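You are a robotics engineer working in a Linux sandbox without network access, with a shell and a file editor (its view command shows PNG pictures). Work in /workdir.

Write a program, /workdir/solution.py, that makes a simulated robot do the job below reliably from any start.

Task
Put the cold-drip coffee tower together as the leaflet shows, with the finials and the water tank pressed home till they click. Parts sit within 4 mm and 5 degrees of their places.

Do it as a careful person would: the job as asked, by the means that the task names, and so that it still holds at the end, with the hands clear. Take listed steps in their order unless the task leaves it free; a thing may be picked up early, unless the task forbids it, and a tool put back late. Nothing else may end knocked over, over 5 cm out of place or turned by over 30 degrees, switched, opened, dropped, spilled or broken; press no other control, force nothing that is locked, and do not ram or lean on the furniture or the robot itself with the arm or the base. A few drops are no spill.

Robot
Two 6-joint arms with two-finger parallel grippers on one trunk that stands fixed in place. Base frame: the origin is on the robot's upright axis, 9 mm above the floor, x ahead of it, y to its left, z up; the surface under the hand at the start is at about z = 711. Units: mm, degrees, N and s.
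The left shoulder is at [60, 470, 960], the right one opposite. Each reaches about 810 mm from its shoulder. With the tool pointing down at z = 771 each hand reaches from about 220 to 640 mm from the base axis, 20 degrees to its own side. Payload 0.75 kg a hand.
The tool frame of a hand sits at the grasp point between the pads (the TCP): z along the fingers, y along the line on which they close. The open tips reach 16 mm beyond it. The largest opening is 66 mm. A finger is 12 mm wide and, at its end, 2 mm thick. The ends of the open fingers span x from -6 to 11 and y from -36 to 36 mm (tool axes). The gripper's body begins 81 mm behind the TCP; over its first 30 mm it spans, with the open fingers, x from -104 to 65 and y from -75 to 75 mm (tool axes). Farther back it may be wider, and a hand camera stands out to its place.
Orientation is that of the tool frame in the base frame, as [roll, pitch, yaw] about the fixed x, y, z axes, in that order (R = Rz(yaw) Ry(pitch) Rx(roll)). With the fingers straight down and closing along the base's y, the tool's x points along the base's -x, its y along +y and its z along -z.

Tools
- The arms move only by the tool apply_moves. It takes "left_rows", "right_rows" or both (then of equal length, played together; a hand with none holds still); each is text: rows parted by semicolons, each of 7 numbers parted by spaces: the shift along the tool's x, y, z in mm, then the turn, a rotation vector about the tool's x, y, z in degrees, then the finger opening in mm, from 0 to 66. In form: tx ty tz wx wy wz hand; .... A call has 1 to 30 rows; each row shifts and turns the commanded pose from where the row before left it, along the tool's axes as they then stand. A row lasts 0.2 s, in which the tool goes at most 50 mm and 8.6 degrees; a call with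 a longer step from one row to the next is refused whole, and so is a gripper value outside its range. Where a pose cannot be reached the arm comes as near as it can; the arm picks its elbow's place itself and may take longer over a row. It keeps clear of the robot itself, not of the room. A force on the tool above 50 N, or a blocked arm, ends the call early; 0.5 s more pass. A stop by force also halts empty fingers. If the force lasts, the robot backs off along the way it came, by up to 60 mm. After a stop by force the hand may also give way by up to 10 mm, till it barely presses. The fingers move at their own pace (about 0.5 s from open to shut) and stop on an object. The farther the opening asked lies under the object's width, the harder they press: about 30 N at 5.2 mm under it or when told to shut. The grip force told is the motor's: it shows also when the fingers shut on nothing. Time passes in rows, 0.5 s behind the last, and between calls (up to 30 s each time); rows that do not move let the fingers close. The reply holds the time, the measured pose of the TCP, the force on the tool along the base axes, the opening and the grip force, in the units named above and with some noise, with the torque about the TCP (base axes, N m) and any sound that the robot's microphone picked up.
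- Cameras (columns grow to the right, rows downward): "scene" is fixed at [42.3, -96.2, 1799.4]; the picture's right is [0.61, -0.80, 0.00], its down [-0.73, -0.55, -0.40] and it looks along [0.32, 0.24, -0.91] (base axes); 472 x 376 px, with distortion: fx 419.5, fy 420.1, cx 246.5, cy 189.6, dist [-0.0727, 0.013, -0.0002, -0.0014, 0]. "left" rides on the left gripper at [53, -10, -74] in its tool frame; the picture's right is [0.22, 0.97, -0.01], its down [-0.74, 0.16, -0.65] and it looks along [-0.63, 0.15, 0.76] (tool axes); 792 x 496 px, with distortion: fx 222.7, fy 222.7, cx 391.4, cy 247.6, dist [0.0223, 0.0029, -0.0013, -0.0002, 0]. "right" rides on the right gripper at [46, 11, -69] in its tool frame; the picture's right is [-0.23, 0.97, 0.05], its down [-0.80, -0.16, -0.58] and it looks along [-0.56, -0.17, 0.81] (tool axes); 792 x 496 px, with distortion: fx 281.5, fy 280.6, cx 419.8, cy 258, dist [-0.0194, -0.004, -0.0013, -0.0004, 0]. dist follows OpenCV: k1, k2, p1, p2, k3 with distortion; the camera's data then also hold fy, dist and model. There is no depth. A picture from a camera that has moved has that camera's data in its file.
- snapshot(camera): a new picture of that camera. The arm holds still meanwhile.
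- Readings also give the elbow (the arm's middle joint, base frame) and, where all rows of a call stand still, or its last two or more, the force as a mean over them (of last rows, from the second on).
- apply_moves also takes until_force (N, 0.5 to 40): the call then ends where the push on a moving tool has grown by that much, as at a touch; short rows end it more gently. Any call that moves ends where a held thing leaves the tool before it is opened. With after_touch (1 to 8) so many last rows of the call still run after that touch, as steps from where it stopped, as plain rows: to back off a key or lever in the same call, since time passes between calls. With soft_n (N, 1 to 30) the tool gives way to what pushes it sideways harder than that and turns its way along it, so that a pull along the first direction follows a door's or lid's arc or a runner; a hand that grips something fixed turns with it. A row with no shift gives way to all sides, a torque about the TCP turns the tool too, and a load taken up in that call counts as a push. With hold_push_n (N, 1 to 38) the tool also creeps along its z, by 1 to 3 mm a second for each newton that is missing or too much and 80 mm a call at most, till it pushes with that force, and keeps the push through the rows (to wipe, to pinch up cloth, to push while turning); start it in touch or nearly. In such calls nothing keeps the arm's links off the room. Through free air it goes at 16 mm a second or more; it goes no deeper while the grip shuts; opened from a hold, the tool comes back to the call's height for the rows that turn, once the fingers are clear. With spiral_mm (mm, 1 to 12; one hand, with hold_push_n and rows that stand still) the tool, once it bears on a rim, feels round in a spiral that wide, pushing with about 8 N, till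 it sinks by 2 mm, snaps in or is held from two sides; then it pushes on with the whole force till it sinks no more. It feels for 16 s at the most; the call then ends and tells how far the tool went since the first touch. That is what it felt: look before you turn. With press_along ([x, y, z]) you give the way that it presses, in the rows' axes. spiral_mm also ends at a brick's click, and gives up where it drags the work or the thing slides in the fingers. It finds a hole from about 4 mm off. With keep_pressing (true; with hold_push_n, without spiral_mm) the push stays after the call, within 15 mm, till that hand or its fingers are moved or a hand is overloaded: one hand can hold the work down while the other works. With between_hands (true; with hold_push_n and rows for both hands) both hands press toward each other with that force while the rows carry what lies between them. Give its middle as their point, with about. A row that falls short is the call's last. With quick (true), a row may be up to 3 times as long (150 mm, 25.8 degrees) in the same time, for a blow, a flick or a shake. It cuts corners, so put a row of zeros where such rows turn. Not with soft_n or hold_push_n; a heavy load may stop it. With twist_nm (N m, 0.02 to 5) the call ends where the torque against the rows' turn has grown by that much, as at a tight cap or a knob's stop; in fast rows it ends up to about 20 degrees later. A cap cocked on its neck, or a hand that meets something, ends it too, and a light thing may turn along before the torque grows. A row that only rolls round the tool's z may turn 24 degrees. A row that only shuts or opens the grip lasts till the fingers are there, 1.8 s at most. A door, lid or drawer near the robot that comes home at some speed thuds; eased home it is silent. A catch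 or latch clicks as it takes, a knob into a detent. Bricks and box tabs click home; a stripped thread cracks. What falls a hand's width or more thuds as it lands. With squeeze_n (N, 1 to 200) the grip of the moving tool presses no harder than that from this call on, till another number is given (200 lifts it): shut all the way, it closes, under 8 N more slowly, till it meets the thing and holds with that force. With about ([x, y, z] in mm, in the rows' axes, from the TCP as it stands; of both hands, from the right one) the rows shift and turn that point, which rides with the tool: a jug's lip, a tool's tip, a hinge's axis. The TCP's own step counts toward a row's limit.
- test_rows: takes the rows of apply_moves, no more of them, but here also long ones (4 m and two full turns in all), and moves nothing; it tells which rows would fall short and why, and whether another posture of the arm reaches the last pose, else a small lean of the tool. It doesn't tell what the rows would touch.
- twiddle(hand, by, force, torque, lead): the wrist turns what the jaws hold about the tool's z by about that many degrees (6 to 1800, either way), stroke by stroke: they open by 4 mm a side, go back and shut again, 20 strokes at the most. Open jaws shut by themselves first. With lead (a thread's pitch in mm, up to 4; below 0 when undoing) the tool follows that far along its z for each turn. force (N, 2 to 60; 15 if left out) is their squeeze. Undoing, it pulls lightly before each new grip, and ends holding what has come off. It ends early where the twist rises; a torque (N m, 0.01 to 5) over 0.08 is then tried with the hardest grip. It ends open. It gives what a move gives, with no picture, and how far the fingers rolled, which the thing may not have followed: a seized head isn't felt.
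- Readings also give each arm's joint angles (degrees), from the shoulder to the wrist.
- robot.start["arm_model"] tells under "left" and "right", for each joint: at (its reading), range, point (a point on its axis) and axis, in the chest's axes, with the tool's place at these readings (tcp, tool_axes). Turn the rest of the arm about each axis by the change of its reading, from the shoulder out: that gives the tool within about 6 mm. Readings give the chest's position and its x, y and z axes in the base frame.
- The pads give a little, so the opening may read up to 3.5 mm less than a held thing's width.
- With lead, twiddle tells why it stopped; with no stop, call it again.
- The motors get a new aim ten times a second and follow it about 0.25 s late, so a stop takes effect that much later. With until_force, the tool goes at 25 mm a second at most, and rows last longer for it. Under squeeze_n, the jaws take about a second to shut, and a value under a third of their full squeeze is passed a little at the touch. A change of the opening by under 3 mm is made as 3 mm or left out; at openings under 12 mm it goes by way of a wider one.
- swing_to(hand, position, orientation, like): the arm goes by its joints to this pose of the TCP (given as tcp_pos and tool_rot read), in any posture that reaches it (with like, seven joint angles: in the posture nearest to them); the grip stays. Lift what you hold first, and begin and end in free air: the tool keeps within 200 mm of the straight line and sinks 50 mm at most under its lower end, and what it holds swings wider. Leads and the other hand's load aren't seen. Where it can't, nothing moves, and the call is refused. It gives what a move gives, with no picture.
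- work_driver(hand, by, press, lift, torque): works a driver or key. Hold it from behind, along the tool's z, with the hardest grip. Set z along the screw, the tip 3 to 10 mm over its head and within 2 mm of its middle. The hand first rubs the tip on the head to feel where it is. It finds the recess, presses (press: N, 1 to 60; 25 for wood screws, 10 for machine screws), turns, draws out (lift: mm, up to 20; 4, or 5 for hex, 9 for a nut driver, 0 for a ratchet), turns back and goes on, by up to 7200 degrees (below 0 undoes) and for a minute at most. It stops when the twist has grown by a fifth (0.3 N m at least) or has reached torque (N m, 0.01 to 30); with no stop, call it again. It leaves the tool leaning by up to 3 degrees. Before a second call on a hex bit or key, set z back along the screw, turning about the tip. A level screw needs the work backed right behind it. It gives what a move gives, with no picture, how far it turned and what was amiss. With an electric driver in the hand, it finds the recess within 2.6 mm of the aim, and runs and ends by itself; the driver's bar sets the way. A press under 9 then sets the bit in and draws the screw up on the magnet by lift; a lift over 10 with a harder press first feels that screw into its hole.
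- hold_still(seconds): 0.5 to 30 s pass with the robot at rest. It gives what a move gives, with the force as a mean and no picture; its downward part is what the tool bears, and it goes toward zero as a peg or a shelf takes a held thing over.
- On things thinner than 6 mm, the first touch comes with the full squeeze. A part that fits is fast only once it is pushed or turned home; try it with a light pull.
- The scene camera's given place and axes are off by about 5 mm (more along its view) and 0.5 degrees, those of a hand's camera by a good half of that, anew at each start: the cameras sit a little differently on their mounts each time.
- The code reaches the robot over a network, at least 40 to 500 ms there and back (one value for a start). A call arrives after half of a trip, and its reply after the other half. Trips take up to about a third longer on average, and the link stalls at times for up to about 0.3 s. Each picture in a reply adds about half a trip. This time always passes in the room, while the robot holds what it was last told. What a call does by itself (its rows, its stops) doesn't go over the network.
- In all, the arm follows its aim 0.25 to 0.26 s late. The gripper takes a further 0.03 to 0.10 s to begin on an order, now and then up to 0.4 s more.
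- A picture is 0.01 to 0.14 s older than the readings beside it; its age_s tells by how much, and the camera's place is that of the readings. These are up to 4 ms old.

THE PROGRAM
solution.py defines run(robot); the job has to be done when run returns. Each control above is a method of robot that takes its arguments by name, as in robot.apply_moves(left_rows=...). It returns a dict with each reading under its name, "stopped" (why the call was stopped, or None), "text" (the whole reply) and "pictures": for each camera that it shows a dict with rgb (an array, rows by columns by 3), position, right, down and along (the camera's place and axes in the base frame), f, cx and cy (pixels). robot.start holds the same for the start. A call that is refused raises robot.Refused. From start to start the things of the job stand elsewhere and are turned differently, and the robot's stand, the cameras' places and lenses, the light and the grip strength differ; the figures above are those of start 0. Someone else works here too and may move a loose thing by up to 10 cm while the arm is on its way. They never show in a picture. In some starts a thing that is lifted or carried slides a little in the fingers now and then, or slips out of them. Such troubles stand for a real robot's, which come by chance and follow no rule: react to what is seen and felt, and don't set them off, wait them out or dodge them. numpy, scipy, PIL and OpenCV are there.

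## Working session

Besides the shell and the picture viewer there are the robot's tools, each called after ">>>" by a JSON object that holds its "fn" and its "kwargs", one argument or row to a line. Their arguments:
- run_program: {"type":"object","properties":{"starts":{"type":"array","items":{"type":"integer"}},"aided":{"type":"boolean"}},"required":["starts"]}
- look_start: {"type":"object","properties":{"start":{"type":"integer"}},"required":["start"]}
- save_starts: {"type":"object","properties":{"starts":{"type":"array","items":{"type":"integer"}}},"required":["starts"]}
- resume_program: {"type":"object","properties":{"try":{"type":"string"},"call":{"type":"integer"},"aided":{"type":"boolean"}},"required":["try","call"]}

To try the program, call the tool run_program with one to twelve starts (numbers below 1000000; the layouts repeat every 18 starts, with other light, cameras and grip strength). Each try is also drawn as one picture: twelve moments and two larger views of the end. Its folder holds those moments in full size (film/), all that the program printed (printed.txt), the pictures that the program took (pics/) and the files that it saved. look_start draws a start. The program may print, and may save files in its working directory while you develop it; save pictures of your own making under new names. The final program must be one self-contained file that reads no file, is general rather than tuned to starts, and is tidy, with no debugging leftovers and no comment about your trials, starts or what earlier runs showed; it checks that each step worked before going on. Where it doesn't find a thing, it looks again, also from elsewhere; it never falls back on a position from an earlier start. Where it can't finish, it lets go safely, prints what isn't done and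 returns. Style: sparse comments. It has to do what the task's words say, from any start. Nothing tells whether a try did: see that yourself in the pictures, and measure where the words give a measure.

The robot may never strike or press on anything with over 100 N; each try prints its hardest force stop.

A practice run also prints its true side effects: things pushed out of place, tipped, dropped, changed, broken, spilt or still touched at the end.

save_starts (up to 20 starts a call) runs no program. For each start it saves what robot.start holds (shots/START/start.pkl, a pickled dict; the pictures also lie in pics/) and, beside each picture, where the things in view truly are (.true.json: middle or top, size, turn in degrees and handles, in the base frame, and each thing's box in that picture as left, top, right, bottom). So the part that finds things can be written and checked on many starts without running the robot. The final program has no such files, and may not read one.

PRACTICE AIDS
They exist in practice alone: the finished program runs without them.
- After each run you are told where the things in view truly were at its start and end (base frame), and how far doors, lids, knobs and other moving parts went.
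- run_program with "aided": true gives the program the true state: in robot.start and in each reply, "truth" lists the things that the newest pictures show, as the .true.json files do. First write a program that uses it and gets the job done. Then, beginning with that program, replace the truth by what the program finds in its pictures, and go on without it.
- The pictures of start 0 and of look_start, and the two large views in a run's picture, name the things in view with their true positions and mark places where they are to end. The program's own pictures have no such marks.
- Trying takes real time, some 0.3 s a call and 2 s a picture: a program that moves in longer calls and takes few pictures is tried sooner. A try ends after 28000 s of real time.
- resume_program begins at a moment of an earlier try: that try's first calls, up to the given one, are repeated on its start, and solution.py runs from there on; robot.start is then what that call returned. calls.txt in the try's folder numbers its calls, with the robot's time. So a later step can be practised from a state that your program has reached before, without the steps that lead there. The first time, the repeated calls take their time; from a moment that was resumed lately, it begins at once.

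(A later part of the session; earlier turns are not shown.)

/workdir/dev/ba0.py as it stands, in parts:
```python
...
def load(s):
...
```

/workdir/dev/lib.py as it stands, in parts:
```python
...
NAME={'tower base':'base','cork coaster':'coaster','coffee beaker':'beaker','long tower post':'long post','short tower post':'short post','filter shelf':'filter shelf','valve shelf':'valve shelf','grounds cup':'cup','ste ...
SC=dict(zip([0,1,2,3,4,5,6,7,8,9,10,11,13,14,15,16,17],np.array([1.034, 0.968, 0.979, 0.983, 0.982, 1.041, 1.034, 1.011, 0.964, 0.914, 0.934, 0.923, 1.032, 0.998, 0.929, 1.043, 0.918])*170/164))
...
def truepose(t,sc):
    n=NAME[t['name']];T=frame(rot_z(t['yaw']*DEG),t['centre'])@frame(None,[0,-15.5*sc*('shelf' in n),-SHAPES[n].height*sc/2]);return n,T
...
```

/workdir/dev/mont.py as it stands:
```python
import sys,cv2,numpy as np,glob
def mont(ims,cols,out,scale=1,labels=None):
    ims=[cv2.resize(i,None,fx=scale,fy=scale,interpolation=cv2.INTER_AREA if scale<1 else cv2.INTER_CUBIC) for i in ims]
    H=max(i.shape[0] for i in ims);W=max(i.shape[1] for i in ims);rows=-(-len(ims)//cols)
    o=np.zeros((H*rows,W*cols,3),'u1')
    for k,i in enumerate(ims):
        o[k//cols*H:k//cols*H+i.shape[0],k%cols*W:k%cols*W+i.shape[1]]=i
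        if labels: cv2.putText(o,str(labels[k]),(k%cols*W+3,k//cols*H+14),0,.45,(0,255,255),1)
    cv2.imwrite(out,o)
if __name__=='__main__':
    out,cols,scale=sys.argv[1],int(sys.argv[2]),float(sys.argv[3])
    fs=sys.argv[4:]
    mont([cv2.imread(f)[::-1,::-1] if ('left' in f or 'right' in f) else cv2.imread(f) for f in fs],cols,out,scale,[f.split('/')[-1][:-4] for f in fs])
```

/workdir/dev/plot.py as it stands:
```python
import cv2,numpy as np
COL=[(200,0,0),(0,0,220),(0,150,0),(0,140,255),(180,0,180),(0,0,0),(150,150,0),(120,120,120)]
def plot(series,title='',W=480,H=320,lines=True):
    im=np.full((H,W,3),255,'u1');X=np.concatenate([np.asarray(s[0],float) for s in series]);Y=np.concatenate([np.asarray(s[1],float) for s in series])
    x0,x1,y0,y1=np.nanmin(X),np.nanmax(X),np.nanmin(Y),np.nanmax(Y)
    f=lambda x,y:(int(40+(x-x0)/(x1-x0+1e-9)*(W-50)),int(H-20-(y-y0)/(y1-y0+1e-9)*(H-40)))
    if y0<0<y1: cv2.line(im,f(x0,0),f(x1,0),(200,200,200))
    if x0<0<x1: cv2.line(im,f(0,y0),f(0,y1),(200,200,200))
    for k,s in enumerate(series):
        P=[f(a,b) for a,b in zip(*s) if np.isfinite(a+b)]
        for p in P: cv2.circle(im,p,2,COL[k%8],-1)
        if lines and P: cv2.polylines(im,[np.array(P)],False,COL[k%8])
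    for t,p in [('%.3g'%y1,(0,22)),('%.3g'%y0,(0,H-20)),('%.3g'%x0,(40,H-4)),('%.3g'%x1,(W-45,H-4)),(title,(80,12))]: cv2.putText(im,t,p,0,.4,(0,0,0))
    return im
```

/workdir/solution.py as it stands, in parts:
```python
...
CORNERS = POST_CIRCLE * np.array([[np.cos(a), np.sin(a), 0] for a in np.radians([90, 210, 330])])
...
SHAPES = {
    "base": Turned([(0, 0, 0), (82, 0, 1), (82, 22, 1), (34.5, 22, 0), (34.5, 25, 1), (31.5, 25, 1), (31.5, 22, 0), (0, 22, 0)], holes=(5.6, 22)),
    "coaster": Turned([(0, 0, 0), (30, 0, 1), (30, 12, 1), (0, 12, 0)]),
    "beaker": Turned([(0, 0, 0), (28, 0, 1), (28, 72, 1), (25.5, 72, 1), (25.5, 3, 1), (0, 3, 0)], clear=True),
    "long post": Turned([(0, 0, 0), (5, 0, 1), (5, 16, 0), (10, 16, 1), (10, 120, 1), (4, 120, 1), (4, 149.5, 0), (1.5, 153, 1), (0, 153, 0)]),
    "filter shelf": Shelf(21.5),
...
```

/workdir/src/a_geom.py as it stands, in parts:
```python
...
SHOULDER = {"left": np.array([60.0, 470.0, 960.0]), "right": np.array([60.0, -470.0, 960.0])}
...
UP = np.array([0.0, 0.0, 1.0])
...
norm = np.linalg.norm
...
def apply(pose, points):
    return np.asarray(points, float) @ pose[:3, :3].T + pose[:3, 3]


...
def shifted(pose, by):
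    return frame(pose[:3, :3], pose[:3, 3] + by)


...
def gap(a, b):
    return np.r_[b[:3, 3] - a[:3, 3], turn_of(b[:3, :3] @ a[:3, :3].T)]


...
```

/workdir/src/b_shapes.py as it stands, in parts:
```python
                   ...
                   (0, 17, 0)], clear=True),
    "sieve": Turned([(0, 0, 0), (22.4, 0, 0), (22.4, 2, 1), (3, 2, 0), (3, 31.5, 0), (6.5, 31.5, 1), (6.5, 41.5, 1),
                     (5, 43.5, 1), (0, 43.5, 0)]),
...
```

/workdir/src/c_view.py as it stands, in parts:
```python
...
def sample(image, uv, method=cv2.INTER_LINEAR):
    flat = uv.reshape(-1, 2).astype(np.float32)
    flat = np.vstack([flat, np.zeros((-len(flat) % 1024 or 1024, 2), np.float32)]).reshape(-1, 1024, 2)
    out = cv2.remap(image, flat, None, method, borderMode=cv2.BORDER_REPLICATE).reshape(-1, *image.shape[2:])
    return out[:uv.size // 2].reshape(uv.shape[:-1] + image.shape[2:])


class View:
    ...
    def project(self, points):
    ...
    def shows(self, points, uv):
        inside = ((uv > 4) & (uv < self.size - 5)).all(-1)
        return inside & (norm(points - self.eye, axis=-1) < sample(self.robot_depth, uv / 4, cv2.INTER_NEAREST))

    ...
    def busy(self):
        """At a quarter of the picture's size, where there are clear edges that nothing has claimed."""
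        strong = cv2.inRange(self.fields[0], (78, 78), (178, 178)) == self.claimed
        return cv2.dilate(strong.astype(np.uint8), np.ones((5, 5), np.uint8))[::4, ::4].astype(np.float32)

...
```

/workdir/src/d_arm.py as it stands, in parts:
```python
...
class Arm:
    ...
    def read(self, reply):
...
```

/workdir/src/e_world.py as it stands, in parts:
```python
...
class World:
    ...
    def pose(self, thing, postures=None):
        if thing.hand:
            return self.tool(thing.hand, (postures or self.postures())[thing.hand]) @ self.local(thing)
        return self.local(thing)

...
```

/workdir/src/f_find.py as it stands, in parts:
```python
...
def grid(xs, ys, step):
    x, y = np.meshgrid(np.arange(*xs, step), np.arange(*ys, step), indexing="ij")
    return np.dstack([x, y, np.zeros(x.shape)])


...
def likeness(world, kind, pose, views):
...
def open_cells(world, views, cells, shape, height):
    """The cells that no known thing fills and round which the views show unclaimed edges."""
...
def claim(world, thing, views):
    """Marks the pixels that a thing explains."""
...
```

```bash
cd /workdir; cat src/e_world.py src/f_find.py
```

```text
# ---------------------------------------------------------------- what is where

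SCALE, TABLE = 0, 1
ARM_STATES = {"left": np.arange(2, 19), "right": np.arange(19, 36)}
# Joint offsets, shift and tilt of the arm's foot, shift and turn of its camera.
ARM_DOUBT = np.r_[np.radians([0.8, 0.5, 0.5, 2.5, 1.3, 2.7]), 4, 3, 1.5, [0.3 * DEG] * 2, 3, 3, 3, [0.2 * DEG] * 3]
VIEW_DOUBT = np.r_[[0.2] * 3, [0.07 * DEG] * 3]


def doubt(shift, rise, tilt, spin):
    return np.array([shift, shift, rise, tilt * DEG, tilt * DEG, spin * DEG])


class Thing:
    """A part or fixture. Its states are small motions from its anchor, which rides with the hand that holds it."""

    def __init__(self, kind, index):
        self.kind, self.shape, self.index = kind, SHAPES[kind], index
        self.anchor, self.hand, self.built = np.eye(4), None, False


class Outline:
    """The edge points that a view should show, and how they move with the world's states."""

    def __init__(self, world, view, things, spacing=4):
        world.aim(view)
        self.view = view
        poses = {thing: world.pose(thing, view.postures) for thing in world.things}
        parts = [self.trace(thing, poses[thing], world.scale, spacing) for thing in things]
        points, tangents, curve = (np.concatenate(column) for column in zip(*parts))
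        owner = np.repeat(np.arange(len(things)), [len(part[0]) for part in parts])
        seen = ~world.hidden(points, view.eye, poses)
        points, tangents, self.owner = points[seen], tangents[seen], owner[seen]
        self.uv = view.project(points)
        self.normals = view.normals(points, tangents, self.uv)
        slope = (view.project(points[:, None] + 0.05 * np.eye(3)) - self.uv[:, None]).transpose(0, 2, 1) / 0.05
        wrench = np.dstack([slope, np.cross(points[:, None], slope)])
        camera = world.camera_motion(view)
        self.motion = np.zeros((len(points), 2, len(world.x) + 6))
        for i in np.unique(self.owner):
            rows, thing = self.owner == i, things[i]
            self.motion[rows, :, :-6] = wrench[rows] @ (world.thing_motion(thing, view.postures) - camera)
            self.motion[rows, :, SCALE] = (slope[rows] * (points[rows] - poses[thing][:3, 3])[:, None]).sum(2) / world.scale
            if thing.hand != view.side:
                self.motion[rows, :, -6:] = -wrench[rows] @ lever(-view.eye)
        _, group, count = np.unique(self.owner * 100 + curve[seen], return_inverse=True, return_counts=True)
        pixels = norm((slope * self.normals[..., None]).sum(1), axis=1)
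        rough = np.array([thing.shape.rough for thing in things])[self.owner]
        self.weight = 1 / ((0.4 ** 2 + (rough * pixels) ** 2) * (1 + count[group] / 12))

    def trace(self, thing, pose, scale, spacing):
        points, tangents, curve = thing.shape.edges(unapply(pose, self.view.eye) / scale)
        points = apply(pose, points * scale)
        uv = self.view.project(points)
        length = np.cumsum(np.r_[0, spacing, np.minimum(norm(np.diff(uv, axis=0), axis=1), spacing)])
        keep = (np.diff(length // spacing) > 0) & self.view.shows(points, uv)
        return points[keep], tangents[keep] @ pose[:3, :3].T, curve[keep]

    def measure(self, reach):
        self.offsets, self.strengths = self.view.crossings(self.uv, self.normals, reach)
        rows = (self.motion * self.normals[..., None]).sum(1)
        self.columns = np.flatnonzero(rows[:, :-6].any(0))
        self.rows, self.motion = np.c_[rows[:, self.columns], rows[:, -6:]], None

    def match(self, step, gate):
        """Each point's distance to its likeliest edge, and how much to trust it."""
        miss = self.offsets - (self.rows @ step)[:, None]
        best = (np.minimum(self.strengths, 10) ** 0.7 * np.exp(-0.5 * (miss / gate) ** 2)).argmax(1)[:, None]
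        miss, strength = (np.take_along_axis(a, best, 1)[:, 0] for a in (miss, self.strengths))
        return miss, strength ** 2 / (strength ** 2 + 9) / (1 + (1.3 * miss / gate) ** 2) ** 2


class World:
    """One Gaussian belief over the kit's scale, the table, the arms' errors and every thing's pose."""

    def __init__(self, arms):
        self.arms, self.things = arms, []
        self.mean = np.r_[1.01, 719, np.zeros(34)]
        self.cov = np.diag(np.r_[0.05, 8, ARM_DOUBT, ARM_DOUBT] ** 2)
        self.x, self.posterior = self.mean.copy(), self.cov

    @property
    def scale(self):
        return self.x[SCALE]

    @property
    def table(self):
        return self.x[TABLE]

    def all(self, kind):
        return [thing for thing in self.things if thing.kind == kind]

    def postures(self):
        return {side: arm.q for side, arm in self.arms.items()}

    def add(self, kind):
        self.things.append(Thing(kind, len(self.x) + np.arange(6)))
        self.mean, self.x, self.cov = (np.pad(a, (0, 6)) for a in (self.mean, self.x, self.cov))
        return self.things[-1]

    def put(self, thing, pose, sigmas, hand=None, on=None):
        """Forgets where a thing was. It now is about at pose: in a hand, on another thing or on the table."""
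        thing.anchor, thing.hand = pose, hand
        tie = np.zeros((6, len(self.x)))
        if on:
            arm = pose[:3, 3] - self.pose(on)[:3, 3]
            tie[:, on.index], tie[:3, SCALE] = lever(arm), arm / self.scale
        elif not hand:
            tie[2, [SCALE, TABLE]] = (pose[2, 3] - self.table) / self.scale, 1
        i, shared = thing.index, tie @ self.cov
        self.x[i], self.mean[i] = 0, tie @ (self.mean - self.x)
        self.cov[i], self.cov[:, i] = shared, shared.T
        self.cov[np.ix_(i, i)] = shared @ tie.T + np.diag(sigmas ** 2)

    def loosen(self, index, sigmas):
        self.cov[index, index] += np.square(sigmas)

    def commit(self):
        self.mean, self.cov = self.x.copy(), self.posterior

    def revert(self):
        self.x = self.mean.copy()

    def footing(self, side):
        errors = self.x[ARM_STATES[side]]
        return frame(turn([*errors[9:11], 0]), SHOULDER[side] + errors[6:9]) @ frame(None, -SHOULDER[side])

    def tool(self, side, q=None):
        q = self.arms[side].q if q is None else q
        return self.footing(side) @ chain(side, q + self.x[ARM_STATES[side][:6]])[0]

    def joints(self, side, pose, near=np.zeros(6)):
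        return joints(side, inverse(self.footing(side)) @ pose, near) - self.x[ARM_STATES[side][:6]]

    def mount(self, side):
        return nudged(self.arms[side].mount, self.x[ARM_STATES[side][11:]])

    def local(self, thing):
        return nudged(thing.anchor, self.x[thing.index])

    def pose(self, thing, postures=None):
        if thing.hand:
            return self.tool(thing.hand, (postures or self.postures())[thing.hand]) @ self.local(thing)
        return self.local(thing)

    def aim(self, view):
        view.pose = nudged(self.tool(view.side, view.postures[view.side]) @ self.mount(view.side), view.slack)

    def tool_motion(self, side, q):
        """The tool's twist about the base origin for a unit change of each state."""
        out, i = np.zeros((6, len(self.x))), ARM_STATES[side]
        _, points, axes = chain(side, q + self.x[i[:6]])
        out[:, i[:6]] = np.vstack([np.cross(points, axes).T, axes.T])
        out[:, i[6:11]] = lever(-SHOULDER[side])[:, :5]
        return out

    def rider_motion(self, side, q, local, index):
        tool, out = self.tool(side, q), self.tool_motion(side, q)
        out[:, index] = lever(-apply(tool, local[:3, 3])) @ np.kron(np.eye(2), tool[:3, :3])
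        return out

    def camera_motion(self, view):
        side = view.side
        return self.rider_motion(side, view.postures[side], self.mount(side), ARM_STATES[side][11:])

    def thing_motion(self, thing, postures):
        if thing.hand:
            return self.rider_motion(thing.hand, postures[thing.hand], self.local(thing), thing.index)
        out = np.zeros((6, len(self.x)))
        out[:, thing.index] = lever(-self.local(thing)[:3, 3])
        return out

    def hidden(self, points, eye, poses):
        out, rays = np.zeros(len(points), bool), unit(points - eye)
        for thing, pose in poses.items():
            shape = thing.shape
            middle = apply(pose, shape.middle * self.scale) - eye
            near = ~out & ((rays @ middle).clip(0) ** 2 >= middle @ middle - (shape.extent * self.scale) ** 2)
            if near.any() and not shape.clear:
                out[near] = shape.hides(unapply(pose, points[near]) / self.scale, unapply(pose, eye) / self.scale)
        return out

    def view(self, side, picture):
        arm, postures = self.arms[side], self.postures()
        postures[side] = arm.joints_at(camera_pose(picture) @ inverse(arm.mount))
        view = View(side, picture, postures)
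        self.aim(view)
        rays = view.rays(4)
        margin = 2 + np.sqrt(np.diag(self.cov)[ARM_STATES[side][11:14]].mean())
        depth = PLATE.depth(view.eye, rays, 4)
        for hand, q in postures.items():
            solids = hand_solids(self.tool(hand, q), self.arms[hand].width)
            for solid, pose in solids[:2 * len(FINGER)] if hand == side else solids + link_solids(hand, q):
                depth = np.minimum(depth, solid.depth(unapply(pose, view.eye), rays @ pose[:3, :3], margin))
        view.robot_depth = depth.astype(np.float32)
        return view

    def search(self, views, things, rng):
        """Moves the states, within their doubt, to where the things' outlines lie on edges."""
        outlines = [o for o in (Outline(self, view, things, 6) for view in views) if len(o.uv)]
        if not outlines:
            return
        root = np.linalg.cholesky(self.cov)
        spread = [o.motion[..., :-6] @ root for o in outlines]
        count = sum(len(s) for s in spread)
        _, size, ways = np.linalg.svd(np.vstack(spread).reshape(2 * count, -1), full_matrices=False)
        size, ways = size[:7] / np.sqrt(count) + 1e-6, ways[:7]
        best = np.zeros((1, len(ways)))
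        for blur, scatter, tries in ((5, np.inf, 3000), (3, 4, 1000), (3, 2, 600), (1.5, 1.2, 600), (1.5, 0.6, 300)):
            if blur > max(1.5, size[0]):
                continue
            step = 1.3 if len(best) == 1 else np.minimum(0.8, scatter / size)
            guesses = np.vstack([best, np.resize(best, (tries, len(ways))) + rng.normal(size=(tries, len(ways))) * step])
            score = sum(o.view.support(o.uv + np.tensordot(guesses, s @ ways.T, (1, 2)), o.normals, blur).sum(1)
                        for o, s in zip(outlines, spread)) / count - 0.003 * (guesses ** 2).sum(1)
            best = guesses[np.argsort(-score)[:20]]
        self.x = self.x + root @ (best[0] @ ways)

    def fit(self, views, things, gates=(2.5, 1.5, 1.0)):
        """Fits all states to the edges. Tells for each thing how much of its outline matched, of how many points."""
        n = len(self.x)
        prior = block_diag(np.linalg.inv(self.cov), *[np.diag(VIEW_DOUBT ** -2)] * len(views))
        for gate in gates:
            outlines = []
            for k, view in enumerate(views):
                outline = Outline(self, view, things)
                if len(outline.uv):
                    outline.measure(2 * gate + 1)
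                    outlines.append((outline, np.r_[outline.columns, n + 6 * k + np.arange(6)]))
            so_far = np.concatenate([self.x - self.mean] + [view.slack for view in views])
            step = np.zeros(len(so_far))
            for _ in range(5):
                info, pull = prior.copy(), -prior @ (so_far + step)
                matched, count = np.zeros((2, len(things)))
                for outline, i in outlines:
                    miss, trust = outline.match(step[i], gate)
                    weighted = outline.rows.T * trust * outline.weight
                    info[np.ix_(i, i)] += weighted @ outline.rows
                    pull[i] += weighted @ miss
                    matched += np.bincount(outline.owner, trust, len(things))
                    count += np.bincount(outline.owner, None, len(things))
                step += np.linalg.solve(info, pull)
            self.x = self.x + step[:n]
            for view, change in zip(views, step[n:].reshape(-1, 6)):
                view.slack = view.slack + change
                self.aim(view)
        cov = np.linalg.inv(info)[:n, :n]
        self.posterior = (cov + cov.T) / 2
        return {thing: (m / max(c, 1), c) for thing, m, c in zip(things, matched, count)}


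# ---------------------------------------------------------------- finding things

COLOURS = {"coaster": (5.0, 0.28, 0.68), "beaker": (4.96, 0.17, 0.24), "long post": (4.25, 0.42, 0.62),
           "short post": (4.7, 0.34, 0.65), "filter shelf": (4.66, 0.23, 0.32), "valve shelf": (5.17, 0.18, 0.48),
           "cup": (4.67, 0.47, 0.78), "sieve": (5.18, 0.05, 0.09), "spreader": (5.4, 0.04, 0.1),
           "valve": (4.58, 0.37, 0.97), "lid": (4.56, 0.28, 0.37), "finial": (4.7, 0.35, 0.95), "tank": (4.9, -0.05, -0.05)}


def grid(xs, ys, step):
    x, y = np.meshgrid(np.arange(*xs, step), np.arange(*ys, step), indexing="ij")
    return np.dstack([x, y, np.zeros(x.shape)])


def evidence(view, shape, scale, rots, places, blur, every=1):
    """Edge support for many poses of a shape, and how much of each the view shows."""
    support, weight = np.zeros((2, len(places)))
    middle = places + rots @ shape.middle * scale
    sharp = view.focal[0] / norm(middle - view.eye, axis=1)
    slack = 1.5 * shape.extent * sharp[:, None]
    near = np.flatnonzero((sharp > 0.33) & (np.abs(view.project(middle) - view.size / 2) < view.size / 2 + slack).all(1))
    for i in np.array_split(near, len(near) // 1500 + 1):
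        if len(i):
            points, tangents = shape.sketch(rots[i], places[i], view.eye, every)
            points = points * scale + places[i, None]
            uv = view.project(points)
            seen = (view.shows(points, uv) & view.unclaimed(uv)) * np.minimum(1, sharp[i, None] / 0.9) ** 2
            support[i] = (view.support(uv, view.normals(points, tangents, uv), blur) * seen).mean(1)
            weight[i] = seen.mean(1)
    return np.array([support, weight])


def calibrate(world, views, rng):
    """Finds the tower's base while the cameras still point degrees off, and learns the arms' errors from it."""
    cells = grid((240, 560), (-280, 330), 7) + world.table * UP
    places = cells.reshape(-1, 3)
    rots = np.broadcast_to(np.eye(3), (len(places), 3, 3))
    maps = []
    for view in views:
        scores = [evidence(view, SHAPES["base"], scale, rots, places, 5, 2) for scale in (0.92, 1.01, 1.1)]
        maps.append(maximum_filter(np.max([s / (w + 0.3) for s, w in scores], 0).reshape(cells.shape[:2]), 7).ravel())
    peak = gaussian_filter(np.square(maps).sum(0).reshape(cells.shape[:2]), 2).argmax()
    views = [views[i] for i in np.argsort([-m[peak] for m in maps])]
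    base = world.add("base")
    world.put(base, frame(None, places[peak]), doubt(12, 0.1, 0.03, 5))
    prior, good = (world.mean, world.cov), []
    for view in views:
        world.search([view], [base], rng)
        if not good:
            base.anchor = max((base.anchor @ frame(rot_z(a * DEG)) for a in range(0, 120, 3)),
                              key=lambda anchor: hole_support(world, base, anchor, [view]))
        share, count = world.fit([view], [base])[base]
        if share > 0.4 and count > 100:
            good.append(view)
            world.commit()
        else:
            world.revert()
    base.anchor = max((base.anchor @ frame(rot_z(a * DEG)) for a in range(0, 120, 2)),
                      key=lambda anchor: hole_support(world, base, anchor, good))
    world.mean, world.cov = prior
    world.fit(good, [base])
    return good


def hole_support(world, base, anchor, views):
    pose = nudged(anchor, world.x[base.index])
    points, tangents, _ = joined(base.shape.curves[-3:])
    points, tangents = apply(pose, points * world.scale), tangents @ pose[:3, :3].T
    total = 0
    for view in views:
        world.aim(view)
        uv = view.project(points)
        total += view.support(uv, view.normals(points, tangents, uv), 1.5) @ view.shows(points, uv)
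    return total


def tone(world, shape, pose, views):
    """Lightness and two hues of what the views show where a shape would be, as logarithms."""
    points = apply(pose, thinned(shape.middle + 0.85 * (shape.cloud - shape.middle), 60) * world.scale)
    found = [np.zeros((1, 3))]
    for view in views:
        if norm(pose[:3, 3] - view.eye) < 2.5 * view.focal[0]:
            uv = view.project(points)
            found.append(sample(view.rgb, uv)[view.shows(points, uv) & view.unclaimed(uv)])
    return np.median(np.log(np.vstack(found) + 12) @ TONES.T, 0) / [1.74, 1, 1]


def rate(world, shape, rots, places, views, blur, every=1):
    support, weight = sum(evidence(view, shape, world.scale, rots, places, blur, every) for view in views)
    return support / (weight + 0.4)


def likeness(world, kind, pose, views):
    shape = SHAPES[kind]
    edges = rate(world, shape, pose[None, :3, :3], pose[None, :3, 3], views, 1.5)[0]
    if kind not in COLOURS:
        return edges
    off = (tone(world, shape, pose, views) - COLOURS[kind]) / [0.2, 0.09, 0.1 + 0.15 * COLOURS[kind][2]]
    return edges * (0.3 + 0.7 * np.exp(-(off @ off) / 12))


def open_cells(world, views, cells, shape, height):
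    """The cells that no known thing fills and round which the views show unclaimed edges."""
    points = cells + (world.table + height) * UP
    total, weight = np.zeros((2,) + cells.shape[:2])
    for view in views:
        uv = view.project(points)
        seen = view.shows(points, uv) * np.minimum(1, view.focal[0] / norm(points - view.eye, axis=2)) ** 2
        total += sample(view.busy(), uv / 4) * seen
        weight += seen
    busy = gaussian_filter(total / (weight + 0.3), 0.6 * shape.extent / norm(cells[0, 1] - cells[0, 0])).ravel()
    points = points.reshape(-1, 3)
    for thing in world.things:
        if not thing.hand:
            busy[thing.shape.distance(unapply(world.pose(thing), points) / world.scale) < 0] = 0
    return points[np.argsort(-busy)[:max(len(busy) // 5, 1500)]]


def candidates(world, kind, rest, views, region, rng, count=6):
    """The best poses for a kind of thing that rests a given way somewhere in a region."""
    shape, (lean, height, period) = SHAPES[kind], rest
    step = 8 if period else 5
    middles = open_cells(world, views, grid(*region, step), shape, height * world.scale)
    turns = max(1, int(period * shape.extent / 12))
    guesses = np.array([np.c_[middles[:, :2], np.full(len(middles), period * k / turns)] for k in range(turns)])
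    guesses = guesses.reshape(-1, 3)

    def poses(g):
        rots = Rotation.from_rotvec(np.outer(g[:, 2], UP)).as_matrix() @ rot_y(lean)
        return rots, g * [1, 1, 0] + (height * UP - rots @ shape.middle) * world.scale + world.table * UP

    def distinct(g, score, apart, most):
        g, kept = g[np.argsort(-score)], []
        while len(g) and len(kept) < most:
            kept.append(g[0])
            g = g[norm((g - g[0]) * [1, 1, shape.extent / 2], axis=1) > apart]
        return np.array(kept)

    score = rate(world, shape, *poses(guesses), views, 5 if period else 3, 4)
    guesses = guesses[np.argsort(-score)[:1500]]
    guesses = distinct(guesses, rate(world, shape, *poses(guesses), views, 3), 9, 4 * count)
    for blur, scatter in ((3, 2.5), (1.5, 1.2), (1.5, 0.6)):
        jitter = rng.normal(size=(24, 3)) * scatter * [1, 1, bool(period) / shape.extent]
        jitter[0] = 0
        tries = guesses[:, None] + jitter
        score = rate(world, shape, *poses(tries.reshape(-1, 3)), views, blur).reshape(tries.shape[:2])
        guesses = tries[np.arange(len(tries)), score.argmax(1)]
    return [frame(*pose) for pose in zip(*poses(distinct(guesses, score.max(1), 12, count)))]


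def claim(world, thing, views):
    """Marks the pixels that a thing explains."""
    points = apply(world.pose(thing), thing.shape.cloud * world.scale)
    for view in views:
        world.aim(view)
        ahead = unapply(view.pose, points)[:, 2] > 20
        if ahead.sum() > 2:
            hull = cv2.convexHull(view.project(points[ahead]).round().astype(np.int32))
            cv2.fillConvexPoly(view.claimed, hull, 1)
            cv2.polylines(view.claimed, [hull], True, 1, 4)
```

```bash
cd /workdir; cat dev/lib.py dev/rec.py dev/e1.py dev/mkw.py dev/t.py dev/build.py
```

```text
import sys,glob,pickle,json,time,collections
sys.path.insert(0,'/workdir/dev')
for _f in sorted(glob.glob('/workdir/src/*.py')): exec(compile(open(_f).read(),_f,'exec'))
from mont import mont
from plot import plot
np.set_printoptions(precision=2,suppress=True,linewidth=200)
NAME={'tower base':'base','cork coaster':'coaster','coffee beaker':'beaker','long tower post':'long post','short tower post':'short post','filter shelf':'filter shelf','valve shelf':'valve shelf','grounds cup':'cup','steel sieve':'sieve','drip spreader':'spreader','drip valve':'valve','tank lid':'lid','brass finial':'finial','water tank':'tank'}
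SC=dict(zip([0,1,2,3,4,5,6,7,8,9,10,11,13,14,15,16,17],np.array([1.034, 0.968, 0.979, 0.983, 0.982, 1.041, 1.034, 1.011, 0.964, 0.914, 0.934, 0.923, 1.032, 0.998, 0.929, 1.043, 0.918])*170/164))
def vcrop(v,at,half,n=380,axes=None):
    at=np.array(at,float);z=unit(at-v.pose[:3,3]);x=unit(np.cross(z,UP));y=np.cross(z,x)
    if axes is not None: x,y=axes
    g=np.linspace(-half,half,n);uv=v.project(at+g[None,:,None]*x+g[:,None,None]*y).astype('f4')
    im=cv2.remap(np.ascontiguousarray(v.rgb[...,::-1]),uv,None,cv2.INTER_CUBIC)
    e=v.pose[:3,3].copy();nn=np.cross(x,y)
    def to(P):
        d=P-e;Q=e+d*(((at-e)@nn)/(d@nn))[:,None]-at;return (np.c_[Q@x,Q@y]/half+1)*(n-1)/2
    return im,to
def dots(im,uv,col,r=1):
    for p in uv:
        if np.abs(p).max()<1e4: cv2.circle(im,(int(p[0]*16),int(p[1]*16)),int(r*16),col,-1,cv2.LINE_AA,4)
def loadrec(d,pics=True):
    out=[]
    with open(d+'/rec.pkl','rb') as f:
        while 1:
            try: n,k,r=pickle.load(f)
            except Exception: return out
            if pics:
                for p in r['pictures'].values(): p['rgb']=cv2.imdecode(p['rgb'],1)
            out.append((n,k,r))
def loadworld(d,upto=None):
    R=loadrec(d)
    class Ro: start=R[0][2]
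    w=World({h:Arm(Ro,h) for h in HANDS});V=[]
    for n,k,r in R[:upto]:
        if 'left_force' in r:
            for a in w.arms.values(): a.read(r)
        elif k.get('camera') in HANDS: V.append(w.view(k['camera'],r['pictures'][k['camera']]))
    return w,V,R[0][2].get('truth')
def truepose(t,sc):
    n=NAME[t['name']];T=frame(rot_z(t['yaw']*DEG),t['centre'])@frame(None,[0,-15.5*sc*('shelf' in n),-SHAPES[n].height*sc/2]);return n,T
def draw(w,v,things=None,z=1):
    o=Outline(w,v,things or w.things,3);im=cv2.resize(v.rgb[...,::-1],None,fx=z,fy=z,interpolation=cv2.INTER_CUBIC);dots(im,(o.uv+.5)*z-.5,(0,255,0),.7);return im[::-1,::-1].copy()


import pickle, time
class Rec:
    """dev only: records calls and replies"""
    def __init__(s, robot):
        s.r=robot;s.start=robot.start;s.Refused=robot.Refused;s.f=open('rec.pkl','wb');s.n=0;s.keep('start',{},robot.start)
    def keep(s,name,k,r):
        r=dict(r);r['pictures']={c:{**p,'rgb':cv2.imencode('.png',np.asarray(p['rgb']),[cv2.IMWRITE_PNG_COMPRESSION,1])[1]} for c,p in r.get('pictures',{}).items()}
        pickle.dump((name,k,r),s.f);s.f.flush();s.last=r
    def __getattr__(s,name):
        def f(**k):
            r=getattr(s.r,name)(**k);s.n+=1;s.keep(name,k,r);return r
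        return f

SURVEY = [(0, 280, -15, 0, 0), (-20, 220, -15, -50, 0), (-20, 340, -15, -80, 0), (-20, 460, -15, -80, 0), (0, 460, -15, -80, 0),
          (15, 470, 0, 0, 0), (50, 460, 15, -40, 0), (40, 220, 15, -40, 0), (50, 280, 15, -40, 0), (60, 400, -15, 40, 0),
          (62, 400, 35, 20, -25), (44, 410, 35, 60, 25)]
def survey_pose(side,b,rho,tilt,roll,d,z=955):
    sg=-1 if side=='left' else 1
    at=SHOULDER[side]+rot_z(sg*b*DEG)[:,0]*rho;at[2]=z
    return frame(tool_rot(sg*(b+d)*DEG,tilt*DEG,sg*roll*DEG),at)
HOME=np.radians([0,-35,115,0,85,0])
def run(robot):
    robot=Rec(robot);arms={h:Arm(robot,h) for h in HANDS};t=time.time()
    for a in arms.values(): a.swing(HOME)
    robot.snapshot(camera='scene')
    for h,a in arms.items():
        for v in SURVEY:
            a.swing(joints(h,survey_pose(h,*v)));a.rest();robot.snapshot(camera=h)
        a.swing(HOME)
    rng=np.random.default_rng(0);a=arms['right'];h='right';log=[];t1=time.time()
    def glide(T,step,tag):
        A=a.pose;g=gap(A,T);n=int(np.ceil(norm(g[:3])/step*1.4+.01));sh=np.sin(np.arange(1,n+1)/n*np.pi/2)**1.3
        a.follow([joints(h,between(A,T,f),a.q) for f in sh]);log.append((tag,gap(T,a.pose),a.q-joints(h,T,a.q),a.learnt.copy()))
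    for T in [frame(tool_rot(1,.5),[400,20,1000]),frame(tool_rot(.5,.1),[430,-250,990])]:
        a.swing(joints(h,T))
        for k in range(3):
            glide(shifted(T,[0,0,-30]),8,'down')
            U=shifted(T,np.r_[rng.normal(size=2)*2,-32])
            for i in range(4): glide(U,2,'fix%d'%i)
            for i in range(3): glide(shifted(U,[0,0,-3*i-3]),1.5,'ins')
            glide(shifted(U,[0,0,-3]),2,'up');glide(T,8,'up2')
    pickle.dump(log,open('servo.pkl','wb'));print(round(t1-t),round(time.time()-t1))
exec(open("/workdir/dev/lib.py").read())
for s in map(int,sys.argv[1:]):
    w,V,tr=loadworld(f'../runs/008_start{s}')
    good=calibrate(w,V,np.random.default_rng(0))
    for a in w.arms.values(): a.robot=None
    for v in V: v.fields={0:v.fields[0]};w.aim(v)
    pickle.dump((w,V,tr),open(f'/tmp/w{s}.pkl','wb'))
exec(open("/workdir/dev/lib.py").read())
for s in map(int,sys.argv[1:]):
    w,V,tr=pickle.load(open(f'/tmp/w{s}.pkl','rb'));off=gap(truepose(tr[0],SC[s])[1],w.pose(w.things[0]))[:3];rng=np.random.default_rng(0);y=w.pose(w.things[0])[1,3]
    claim(w,w.things[0],V);t0=time.time();out=[]
    for kind in COLOURS:
        rest=SHAPES[kind].rests()[0];rest=(0,rest[1]+{'long post':8,'short post':10}.get(kind,0),rest[2])
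        if kind=='tank': rest=(np.pi/2,27,2*np.pi)
        C=candidates(w,kind,rest,V,((180,720),(y-590,y+590)),rng);L=[likeness(w,kind,c,V) for c in C]
        P=[truepose(t,SC[s])[1][:2,3]+off[:2] for t in tr if NAME[t['name']]==kind]
        ok=[any(norm(p-c[:2,3])<12 for p in P) for c in C];n=3 if kind=='finial' else max(1,len(P))
        out.append(kind[:5]+' '+','.join('%d%s'%(L[i]*100,'*'*ok[i]) for i in np.argsort(L)[::-1][:n+1]))
    print(s,round(time.time()-t0),' '.join(out),flush=True)
import glob,sys
def text(extra=()):
    return ''.join(open(f).read() for f in sorted(glob.glob('/workdir/src/*.py'))+list(extra))
if __name__=='__main__':
    open('/workdir/solution.py','w').write(text(sys.argv[1:]))
```

```bash
cd /workdir; sed -i 's/"sieve": Turned(\[(0, 0, 0), (22.4, 0, 0), (22.4, 2, 1)/"sieve": Turned([(0, 0, 0), (22.4, 0, 1), (22.4, 2, 1)/' src/b_shapes.py; ls -la /tmp/w*.pkl | head -3; cd dev; export OMP_NUM_THREADS=1 OPENBLAS_NUM_THREADS=1; python3 t.py 0 1 2 3 4 5 & python3 t.py 6 7 8 9 10 11; wait
```

```text
-rw-r--r-- 1 agent agent 59305423 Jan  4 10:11 /tmp/w0.pkl
-rw-r--r-- 1 agent agent 59305418 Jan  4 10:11 /tmp/w1.pkl
-rw-r--r-- 1 agent agent 59304914 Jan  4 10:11 /tmp/w10.pkl
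0 14 coast 58*,43 beake 59*,16 long  61*,60*,54*,22 short 56*,53*,50*,29 filte 61*,25 valve 32,17 cup 52*,20 sieve 18,17 sprea 71*,17 valve 50*,15 lid 58*,35 finia 46,36,27,19 tank 37,30
6 15 coast 70*,48 beake 56*,17 long  57*,51*,50*,18 short 46*,45*,40*,37 filte 67*,24* valve 48,18 cup 48*,16 sieve 49*,21 sprea 71*,24 valve 55*,16 lid 60*,26 finia 58,55,44,15 tank 34,10
1 13 coast 44,32 beake 56*,16 long  48*,41*,40*,21 short 52*,46*,45*,22 filte 60*,38* valve 35,16 cup 20,12 sieve 63*,9 sprea 63*,16 valve 61*,15 lid 60*,21 finia 39,32,25,20 tank 44,12
7 13 coast 53,23 beake 58*,22* long  56*,56*,54*,23 short 54*,52*,51*,32 filte 52*,26 valve 65*,49 cup 41*,21 sieve 56*,10 sprea 37*,18 valve 58*,16 lid 52*,18 finia 51,48,43,18 tank 23,11
2 13 coast 69*,38 beake 42*,21 long  54*,51*,49*,16 short 52*,45*,45*,28 filte 67*,30* valve 45,20 cup 13,11 sieve 21,10 sprea 63*,22 valve 48*,9 lid 55*,28 finia 57,54,53,18 tank 28,23
8 14 coast 72*,33 beake 52*,12 long  49*,49*,43*,17 short 43*,41*,35*,32 filte 65*,31 valve 71*,69* cup 40*,13 sieve 54*,23 sprea 62*,20 valve 40*,19 lid 40*,36 finia 47,44,43,17 tank 25,21
3 14 coast 64*,39 beake 18,12 long  60*,58*,56*,22 short 59*,51*,51*,27 filte 29,15 valve 70*,24 cup 37*,20 sieve 21,8 sprea 65*,19 valve 16,11 lid 59*,21 finia 47,45,43,22 tank 39,28
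9 15 coast 44,36 beake 42*,19 long  59*,54*,54*,22 short 57*,52*,51*,29 filte 71*,24* valve 42,13 cup 56*,17 sieve 61*,16 sprea 67*,12 valve 66*,15 lid 60*,20 finia 54,52,47,16 tank 37,26
4 13 coast 73*,31 beake 57*,16 long  58*,50*,50*,19 short 60*,50*,47*,33 filte 67*,31* valve 35,12 cup 55*,20 sieve 17,15 sprea 70*,18 valve 61*,13 lid 52*,29 finia 48,47,37,14 tank 27,12
10 12 coast 36,25 beake 59*,15 long  59*,53*,53*,18 short 58*,52*,45*,34 filte 61*,28 valve 61*,42 cup 44*,17 sieve 54*,19 sprea 62*,22 valve 70*,11 lid 48*,19 finia 39,34,34,22 tank 36,27
5 12 coast 63*,35 beake 57*,19 long  62*,62*,61*,23 short 60*,55*,52*,28 filte 66*,34* valve 38,19 cup 17,11 sieve 17,16 sprea 75*,14 valve 49*,18 lid 59*,31 finia 57,52,36,22 tank 35,30
11 14 coast 63*,34 beake 49*,17 long  53*,51*,49*,16 short 38*,37*,32*,31 filte 61*,24 valve 35,13 cup 15,13 sieve 63*,15 sprea 63*,22 valve 36*,14 lid 55*,30 finia 46,43,42,14 tank 34,20
```

View /workdir/start0/pics/000_scene.png

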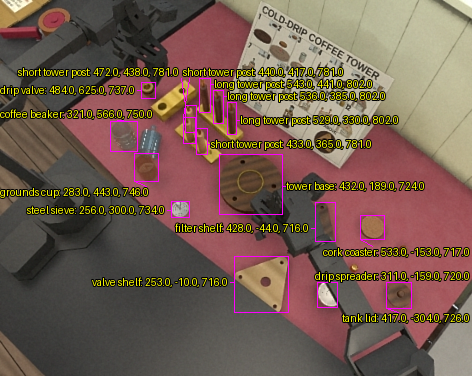

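```bash
cd /workdir/dev; cat > t2.py <<'E'
exec(open("/workdir/dev/lib.py").read())
for s in map(int,sys.argv[1:]):
    w,V,tr=pickle.load(open(f'/tmp/w{s}.pkl','rb'));off=gap(truepose(tr[0],SC[s])[1],w.pose(w.things[0]))[:3];y=w.pose(w.things[0])[1,3]
    claim(w,w.things[0],V);out=[]
    for t in tr:
        n,T=truepose(t,SC[s])
        if n in('valve shelf','filter shelf','cup','sieve','coaster','beaker'):
            T=shifted(T,off);T[2,3]=w.table;sh=SHAPES[n]
            m=open_cells(w,V,grid((180,720),(y-590,y+590),5),sh,sh.height/2)
            out.append('%s %d (%d,%d) d%d'%(n[:5],100*likeness(w,n,T,V),T[0,3],T[1,3],norm(m[:,:2]-T[:2,3],axis=1).min()))
    print(s,off.round(1),' | '.join(out),flush=True)
E
export OMP_NUM_THREADS=1 OPENBLAS_NUM_THREADS=1; python3 t2.py 0 1 2 3 4 5 & python3 t2.py 6 7 8 9 10 11; wait
```

```text
0 [-4.1 -0.2  0.3] coast 55 (528,-153) d2 | beake 59 (316,565) d2 | filte 55 (428,-28) d2 | valve 58 (232,-9) d17 | cup 51 (278,442) d1 | sieve 63 (251,299) d4
6 [-1.9  1.5 -3.3] coast 38 (272,-457) d2 | beake 49 (335,492) d1 | filte 66 (425,-133) d0 | valve 44 (257,-153) d92 | cup 42 (294,326) d0 | sieve 41 (294,399) d2
1 [-4.2  2.8 -3. ] coast 62 (399,-379) d104 | beake 52 (329,335) d1 | filte 66 (384,-230) d0 | valve 62 (229,-172) d121 | cup 57 (259,92) d107 | sieve 59 (340,179) d5
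7 [0.1 0.1 0.1] coast 64 (454,-422) d29 | beake 52 (237,214) d2 | filte 60 (260,-214) d0 | valve 64 (448,-222) d2 | cup 39 (507,317) d2 | sieve 54 (611,-308) d1
2 [10.6 -2.1 -0.6] coast 65 (360,-457) d2 | beake 40 (552,-146) d3 | filte 67 (401,-316) d2 | valve 65 (227,-320) d117 | cup 58 (296,48) d99 | sieve 48 (311,228) d100
8 [-1.  -1.8  0.1] coast 70 (467,-400) d2 | beake 50 (280,179) d0 | filte 62 (440,-247) d1 | valve 69 (328,-282) d2 | cup 39 (388,409) d1 | sieve 52 (562,-355) d2
3 [3.9 1.2 0.3] coast 55 (363,-333) d1 | beake 59 (276,276) d101 | filte 49 (216,-187) d11 | valve 69 (391,-206) d2 | cup 35 (559,130) d2 | sieve 59 (287,378) d81
9 [-4.7 -0.1  0. ] coast 67 (316,-321) d25 | beake 41 (548,360) d2 | filte 71 (406,-172) d1 | valve 68 (259,-192) d64 | cup 55 (279,264) d12 | sieve 61 (355,484) d1
4 [-1.   0.2 -1.7] coast 54 (208,-236) d1 | beake 57 (227,483) d2 | filte 61 (251,-67) d11 | valve 69 (407,-110) d172 | cup 53 (329,364) d2 | sieve 64 (259,175) d84
10 [ 0.1  2.4 -1. ] coast 37 (214,-386) d24 | beake 55 (300,369) d1 | filte 58 (388,-149) d2 | valve 59 (228,-156) d8 | cup 41 (626,270) d2 | sieve 50 (537,-55) d2
5 [ 1.2  1.9 -1.2] coast 50 (226,-206) d1 | beake 49 (625,579) d2 | filte 57 (463,-32) d1 | valve 62 (242,-13) d27 | cup 57 (356,315) d42 | sieve 65 (270,165) d159
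11 [ 2.6 -2.3 -0.6] coast 43 (308,-263) d1 | beake 27 (478,596) d1 | filte 48 (406,-175) d1 | valve 53 (251,-99) d17 | cup 42 (259,463) d125 | sieve 59 (308,224) d1
```

```bash
cd /workdir/dev; cat mont.py; cat > t3.py <<'E'
exec(open("/workdir/dev/lib.py").read())
ims=[]
for s in map(int,sys.argv[1:]):
    w,V,tr=pickle.load(open(f'/tmp/w{s}.pkl','rb'));y=w.pose(w.things[0])[1,3]
    claim(w,w.things[0],V)
    cells=grid((180,720),(y-590,y+590),2);points=cells+(w.table+5)*UP
    total,weight=np.zeros((2,)+cells.shape[:2]);col=np.zeros(cells.shape)
    for view in V:
        uv=view.project(points);seen=view.shows(points,uv)*np.minimum(1,view.focal[0]/norm(points-view.eye,axis=2))**2
        total+=sample(view.busy(),uv/4)*seen;weight+=seen;col+=sample(view.rgb,uv)*seen[...,None]
    b=total/(weight+.3)
    ims+= [np.dstack([(b*255).astype('u1')]*3)[::-1,::-1],(col/(weight[...,None]+1e-6)).astype('u1')[::-1,::-1,::-1]]
cv2.imwrite('../v/a.png',np.vstack([np.hstack(ims[i:i+2]) for i in range(0,len(ims),2)]))
E
python3 t3.py 1 2 4
```

```text
import sys,cv2,numpy as np,glob
def mont(ims,cols,out,scale=1,labels=None):
    ims=[cv2.resize(i,None,fx=scale,fy=scale,interpolation=cv2.INTER_AREA if scale<1 else cv2.INTER_CUBIC) for i in ims]
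    H=max(i.shape[0] for i in ims);W=max(i.shape[1] for i in ims);rows=-(-len(ims)//cols)
    o=np.zeros((H*rows,W*cols,3),'u1')
    for k,i in enumerate(ims):
        o[k//cols*H:k//cols*H+i.shape[0],k%cols*W:k%cols*W+i.shape[1]]=i
        if labels: cv2.putText(o,str(labels[k]),(k%cols*W+3,k//cols*H+14),0,.45,(0,255,255),1)
    cv2.imwrite(out,o)
if __name__=='__main__':
    out,cols,scale=sys.argv[1],int(sys.argv[2]),float(sys.argv[3])
    fs=sys.argv[4:]
    mont([cv2.imread(f)[::-1,::-1] if ('left' in f or 'right' in f) else cv2.imread(f) for f in fs],cols,out,scale,[f.split('/')[-1][:-4] for f in fs])
```

View /workdir/v/a.png

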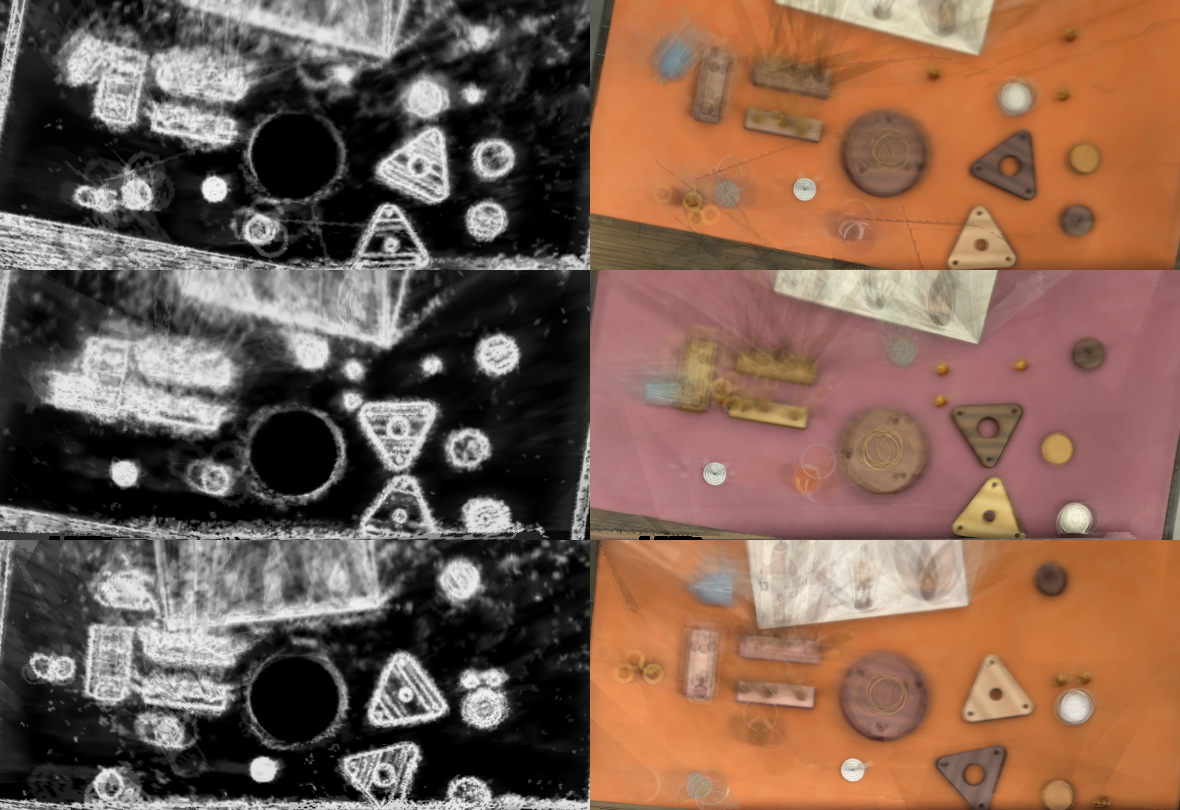

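```bash
cd /workdir/dev; python3 - <<'E'
import re
s=open('../src/f_find.py').read()
s=s.replace("return points[np.argsort(-busy)[:max(len(busy) // 5, 1500)]]","return points[busy >= min(0.13, busy.max())]")
open('../src/f_find.py','w').write(s)
E
ls ../shots | tr '\n' ' '; cat > t2.py <<'E'
exec(open("/workdir/dev/lib.py").read())
for s in SC:
    f=glob.glob(f'../shots/{s}/pics/*scene.true.json')
    if not f: continue
    tr=json.load(open(f[0]));tr=tr if isinstance(tr,list) else tr.get('things',tr)
    D={}
    for t in tr:
        if t['name'] in NAME: n,T=truepose(t,SC[s]);D.setdefault(n,[]).append(T)
    B=D['base'][0];H=apply(B,CORNERS*SC[s]);d=lambda p,h:int(norm((p-SHOULDER[h])[:2]))
    print(s,'base',d(B[:3,3],'left'),d(B[:3,3],'right'),'farL',max(d(p,'left') for p in H),' '.join('%s %d/%d'%(n[:2]+n[-1],max(d(T[:3,3],'left') for T in D[n]),max(d(T[:3,3],'right') for T in D[n])) for n in ['long post','short post','valve','beaker','cup','sieve','lid'] if n in D))
E
python3 t2.py
```

```text
0 1 10 11 13 14 15 16 17 2 3 4 5 6 7 8 9 0 base 466 756 farL 526 lot 489/1031 sht 413/997 vae 451/1174 ber 278/1068 cup 224/939 sie 259/794 lid 852/393
1 base 573 600 farL 611 lot 584/885 sht 487/852 vae 266/917 ber 306/848 cup 431/596 sie 408/706 lid 866/244
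2 base 642 459 farL 691 lot 604/781 sht 532/744 vae 456/786 ber 780/581 cup 476/567 sie 339/741 lid 1095/480
3 base 549 551 farL 612 lot 534/855 sht 458/813 vae 450/1000 ber 288/774 cup 601/777 sie 242/876 lid 879/423
4 base 494 674 farL 552 lot 479/954 sht 396/936 vae 413/1129 ber 169/967 cup 290/876 sie 356/675 lid 901/628
5 base 466 721 farL 525 lot 502/1031 sht 424/1002 vae 237/915 ber 574/1190 cup 333/837 sie 370/667 lid 832/589
6 base 545 648 farL 609 lot 501/888 sht 419/829 vae 311/694 ber 277/1000 cup 276/829 sie 246/899 lid 874/481
7 base 612 642 farL 654 lot 510/832 sht 455/784 vae 203/903 ber 311/706 cup 472/905 sie 954/574 lid 511/522
8 base 562 529 farL 604 lot 523/821 sht 463/757 vae 645/962 ber 363/687 cup 334/940 sie 965/516 lid 627/705
9 base 570 593 farL 605 lot 518/874 sht 462/826 vae 386/699 ber 504/966 cup 303/768 sie 300/1001 lid 940/428
10 base 502 574 farL 549 lot 513/856 sht 436/817 vae 330/743 ber 261/870 cup 600/930 sie 711/630 lid 956/303
11 base 491 615 farL 533 lot 484/931 sht 402/896 vae 610/1018 ber 435/1147 cup 197/956 sie 345/739 lid 860/600
13 base 605 517 farL 645 lot 555/813 sht 476/771 vae 207/804 ber 542/870 cup 292/720 sie 268/875 lid 1056/475
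14 base 548 543 farL 587 lot 489/850 sht 413/804 vae 362/663 ber 181/849 cup 257/767 sie 482/948 lid 957/543
15 base 673 469 farL 732 lot 608/779 sht 553/737 vae 448/594 ber 286/788 cup 666/875 sie 397/752 lid 1074/549
16 base 525 592 farL 585 lot 567/908 sht 481/860 vae 494/940 ber 271/824 cup 345/962 sie 395/752 lid 835/407
17 base 606 460 farL 651 lot 561/788 sht 495/747 vae 528/957 ber 231/835 cup 345/727 sie 442/643 lid 705/554
```

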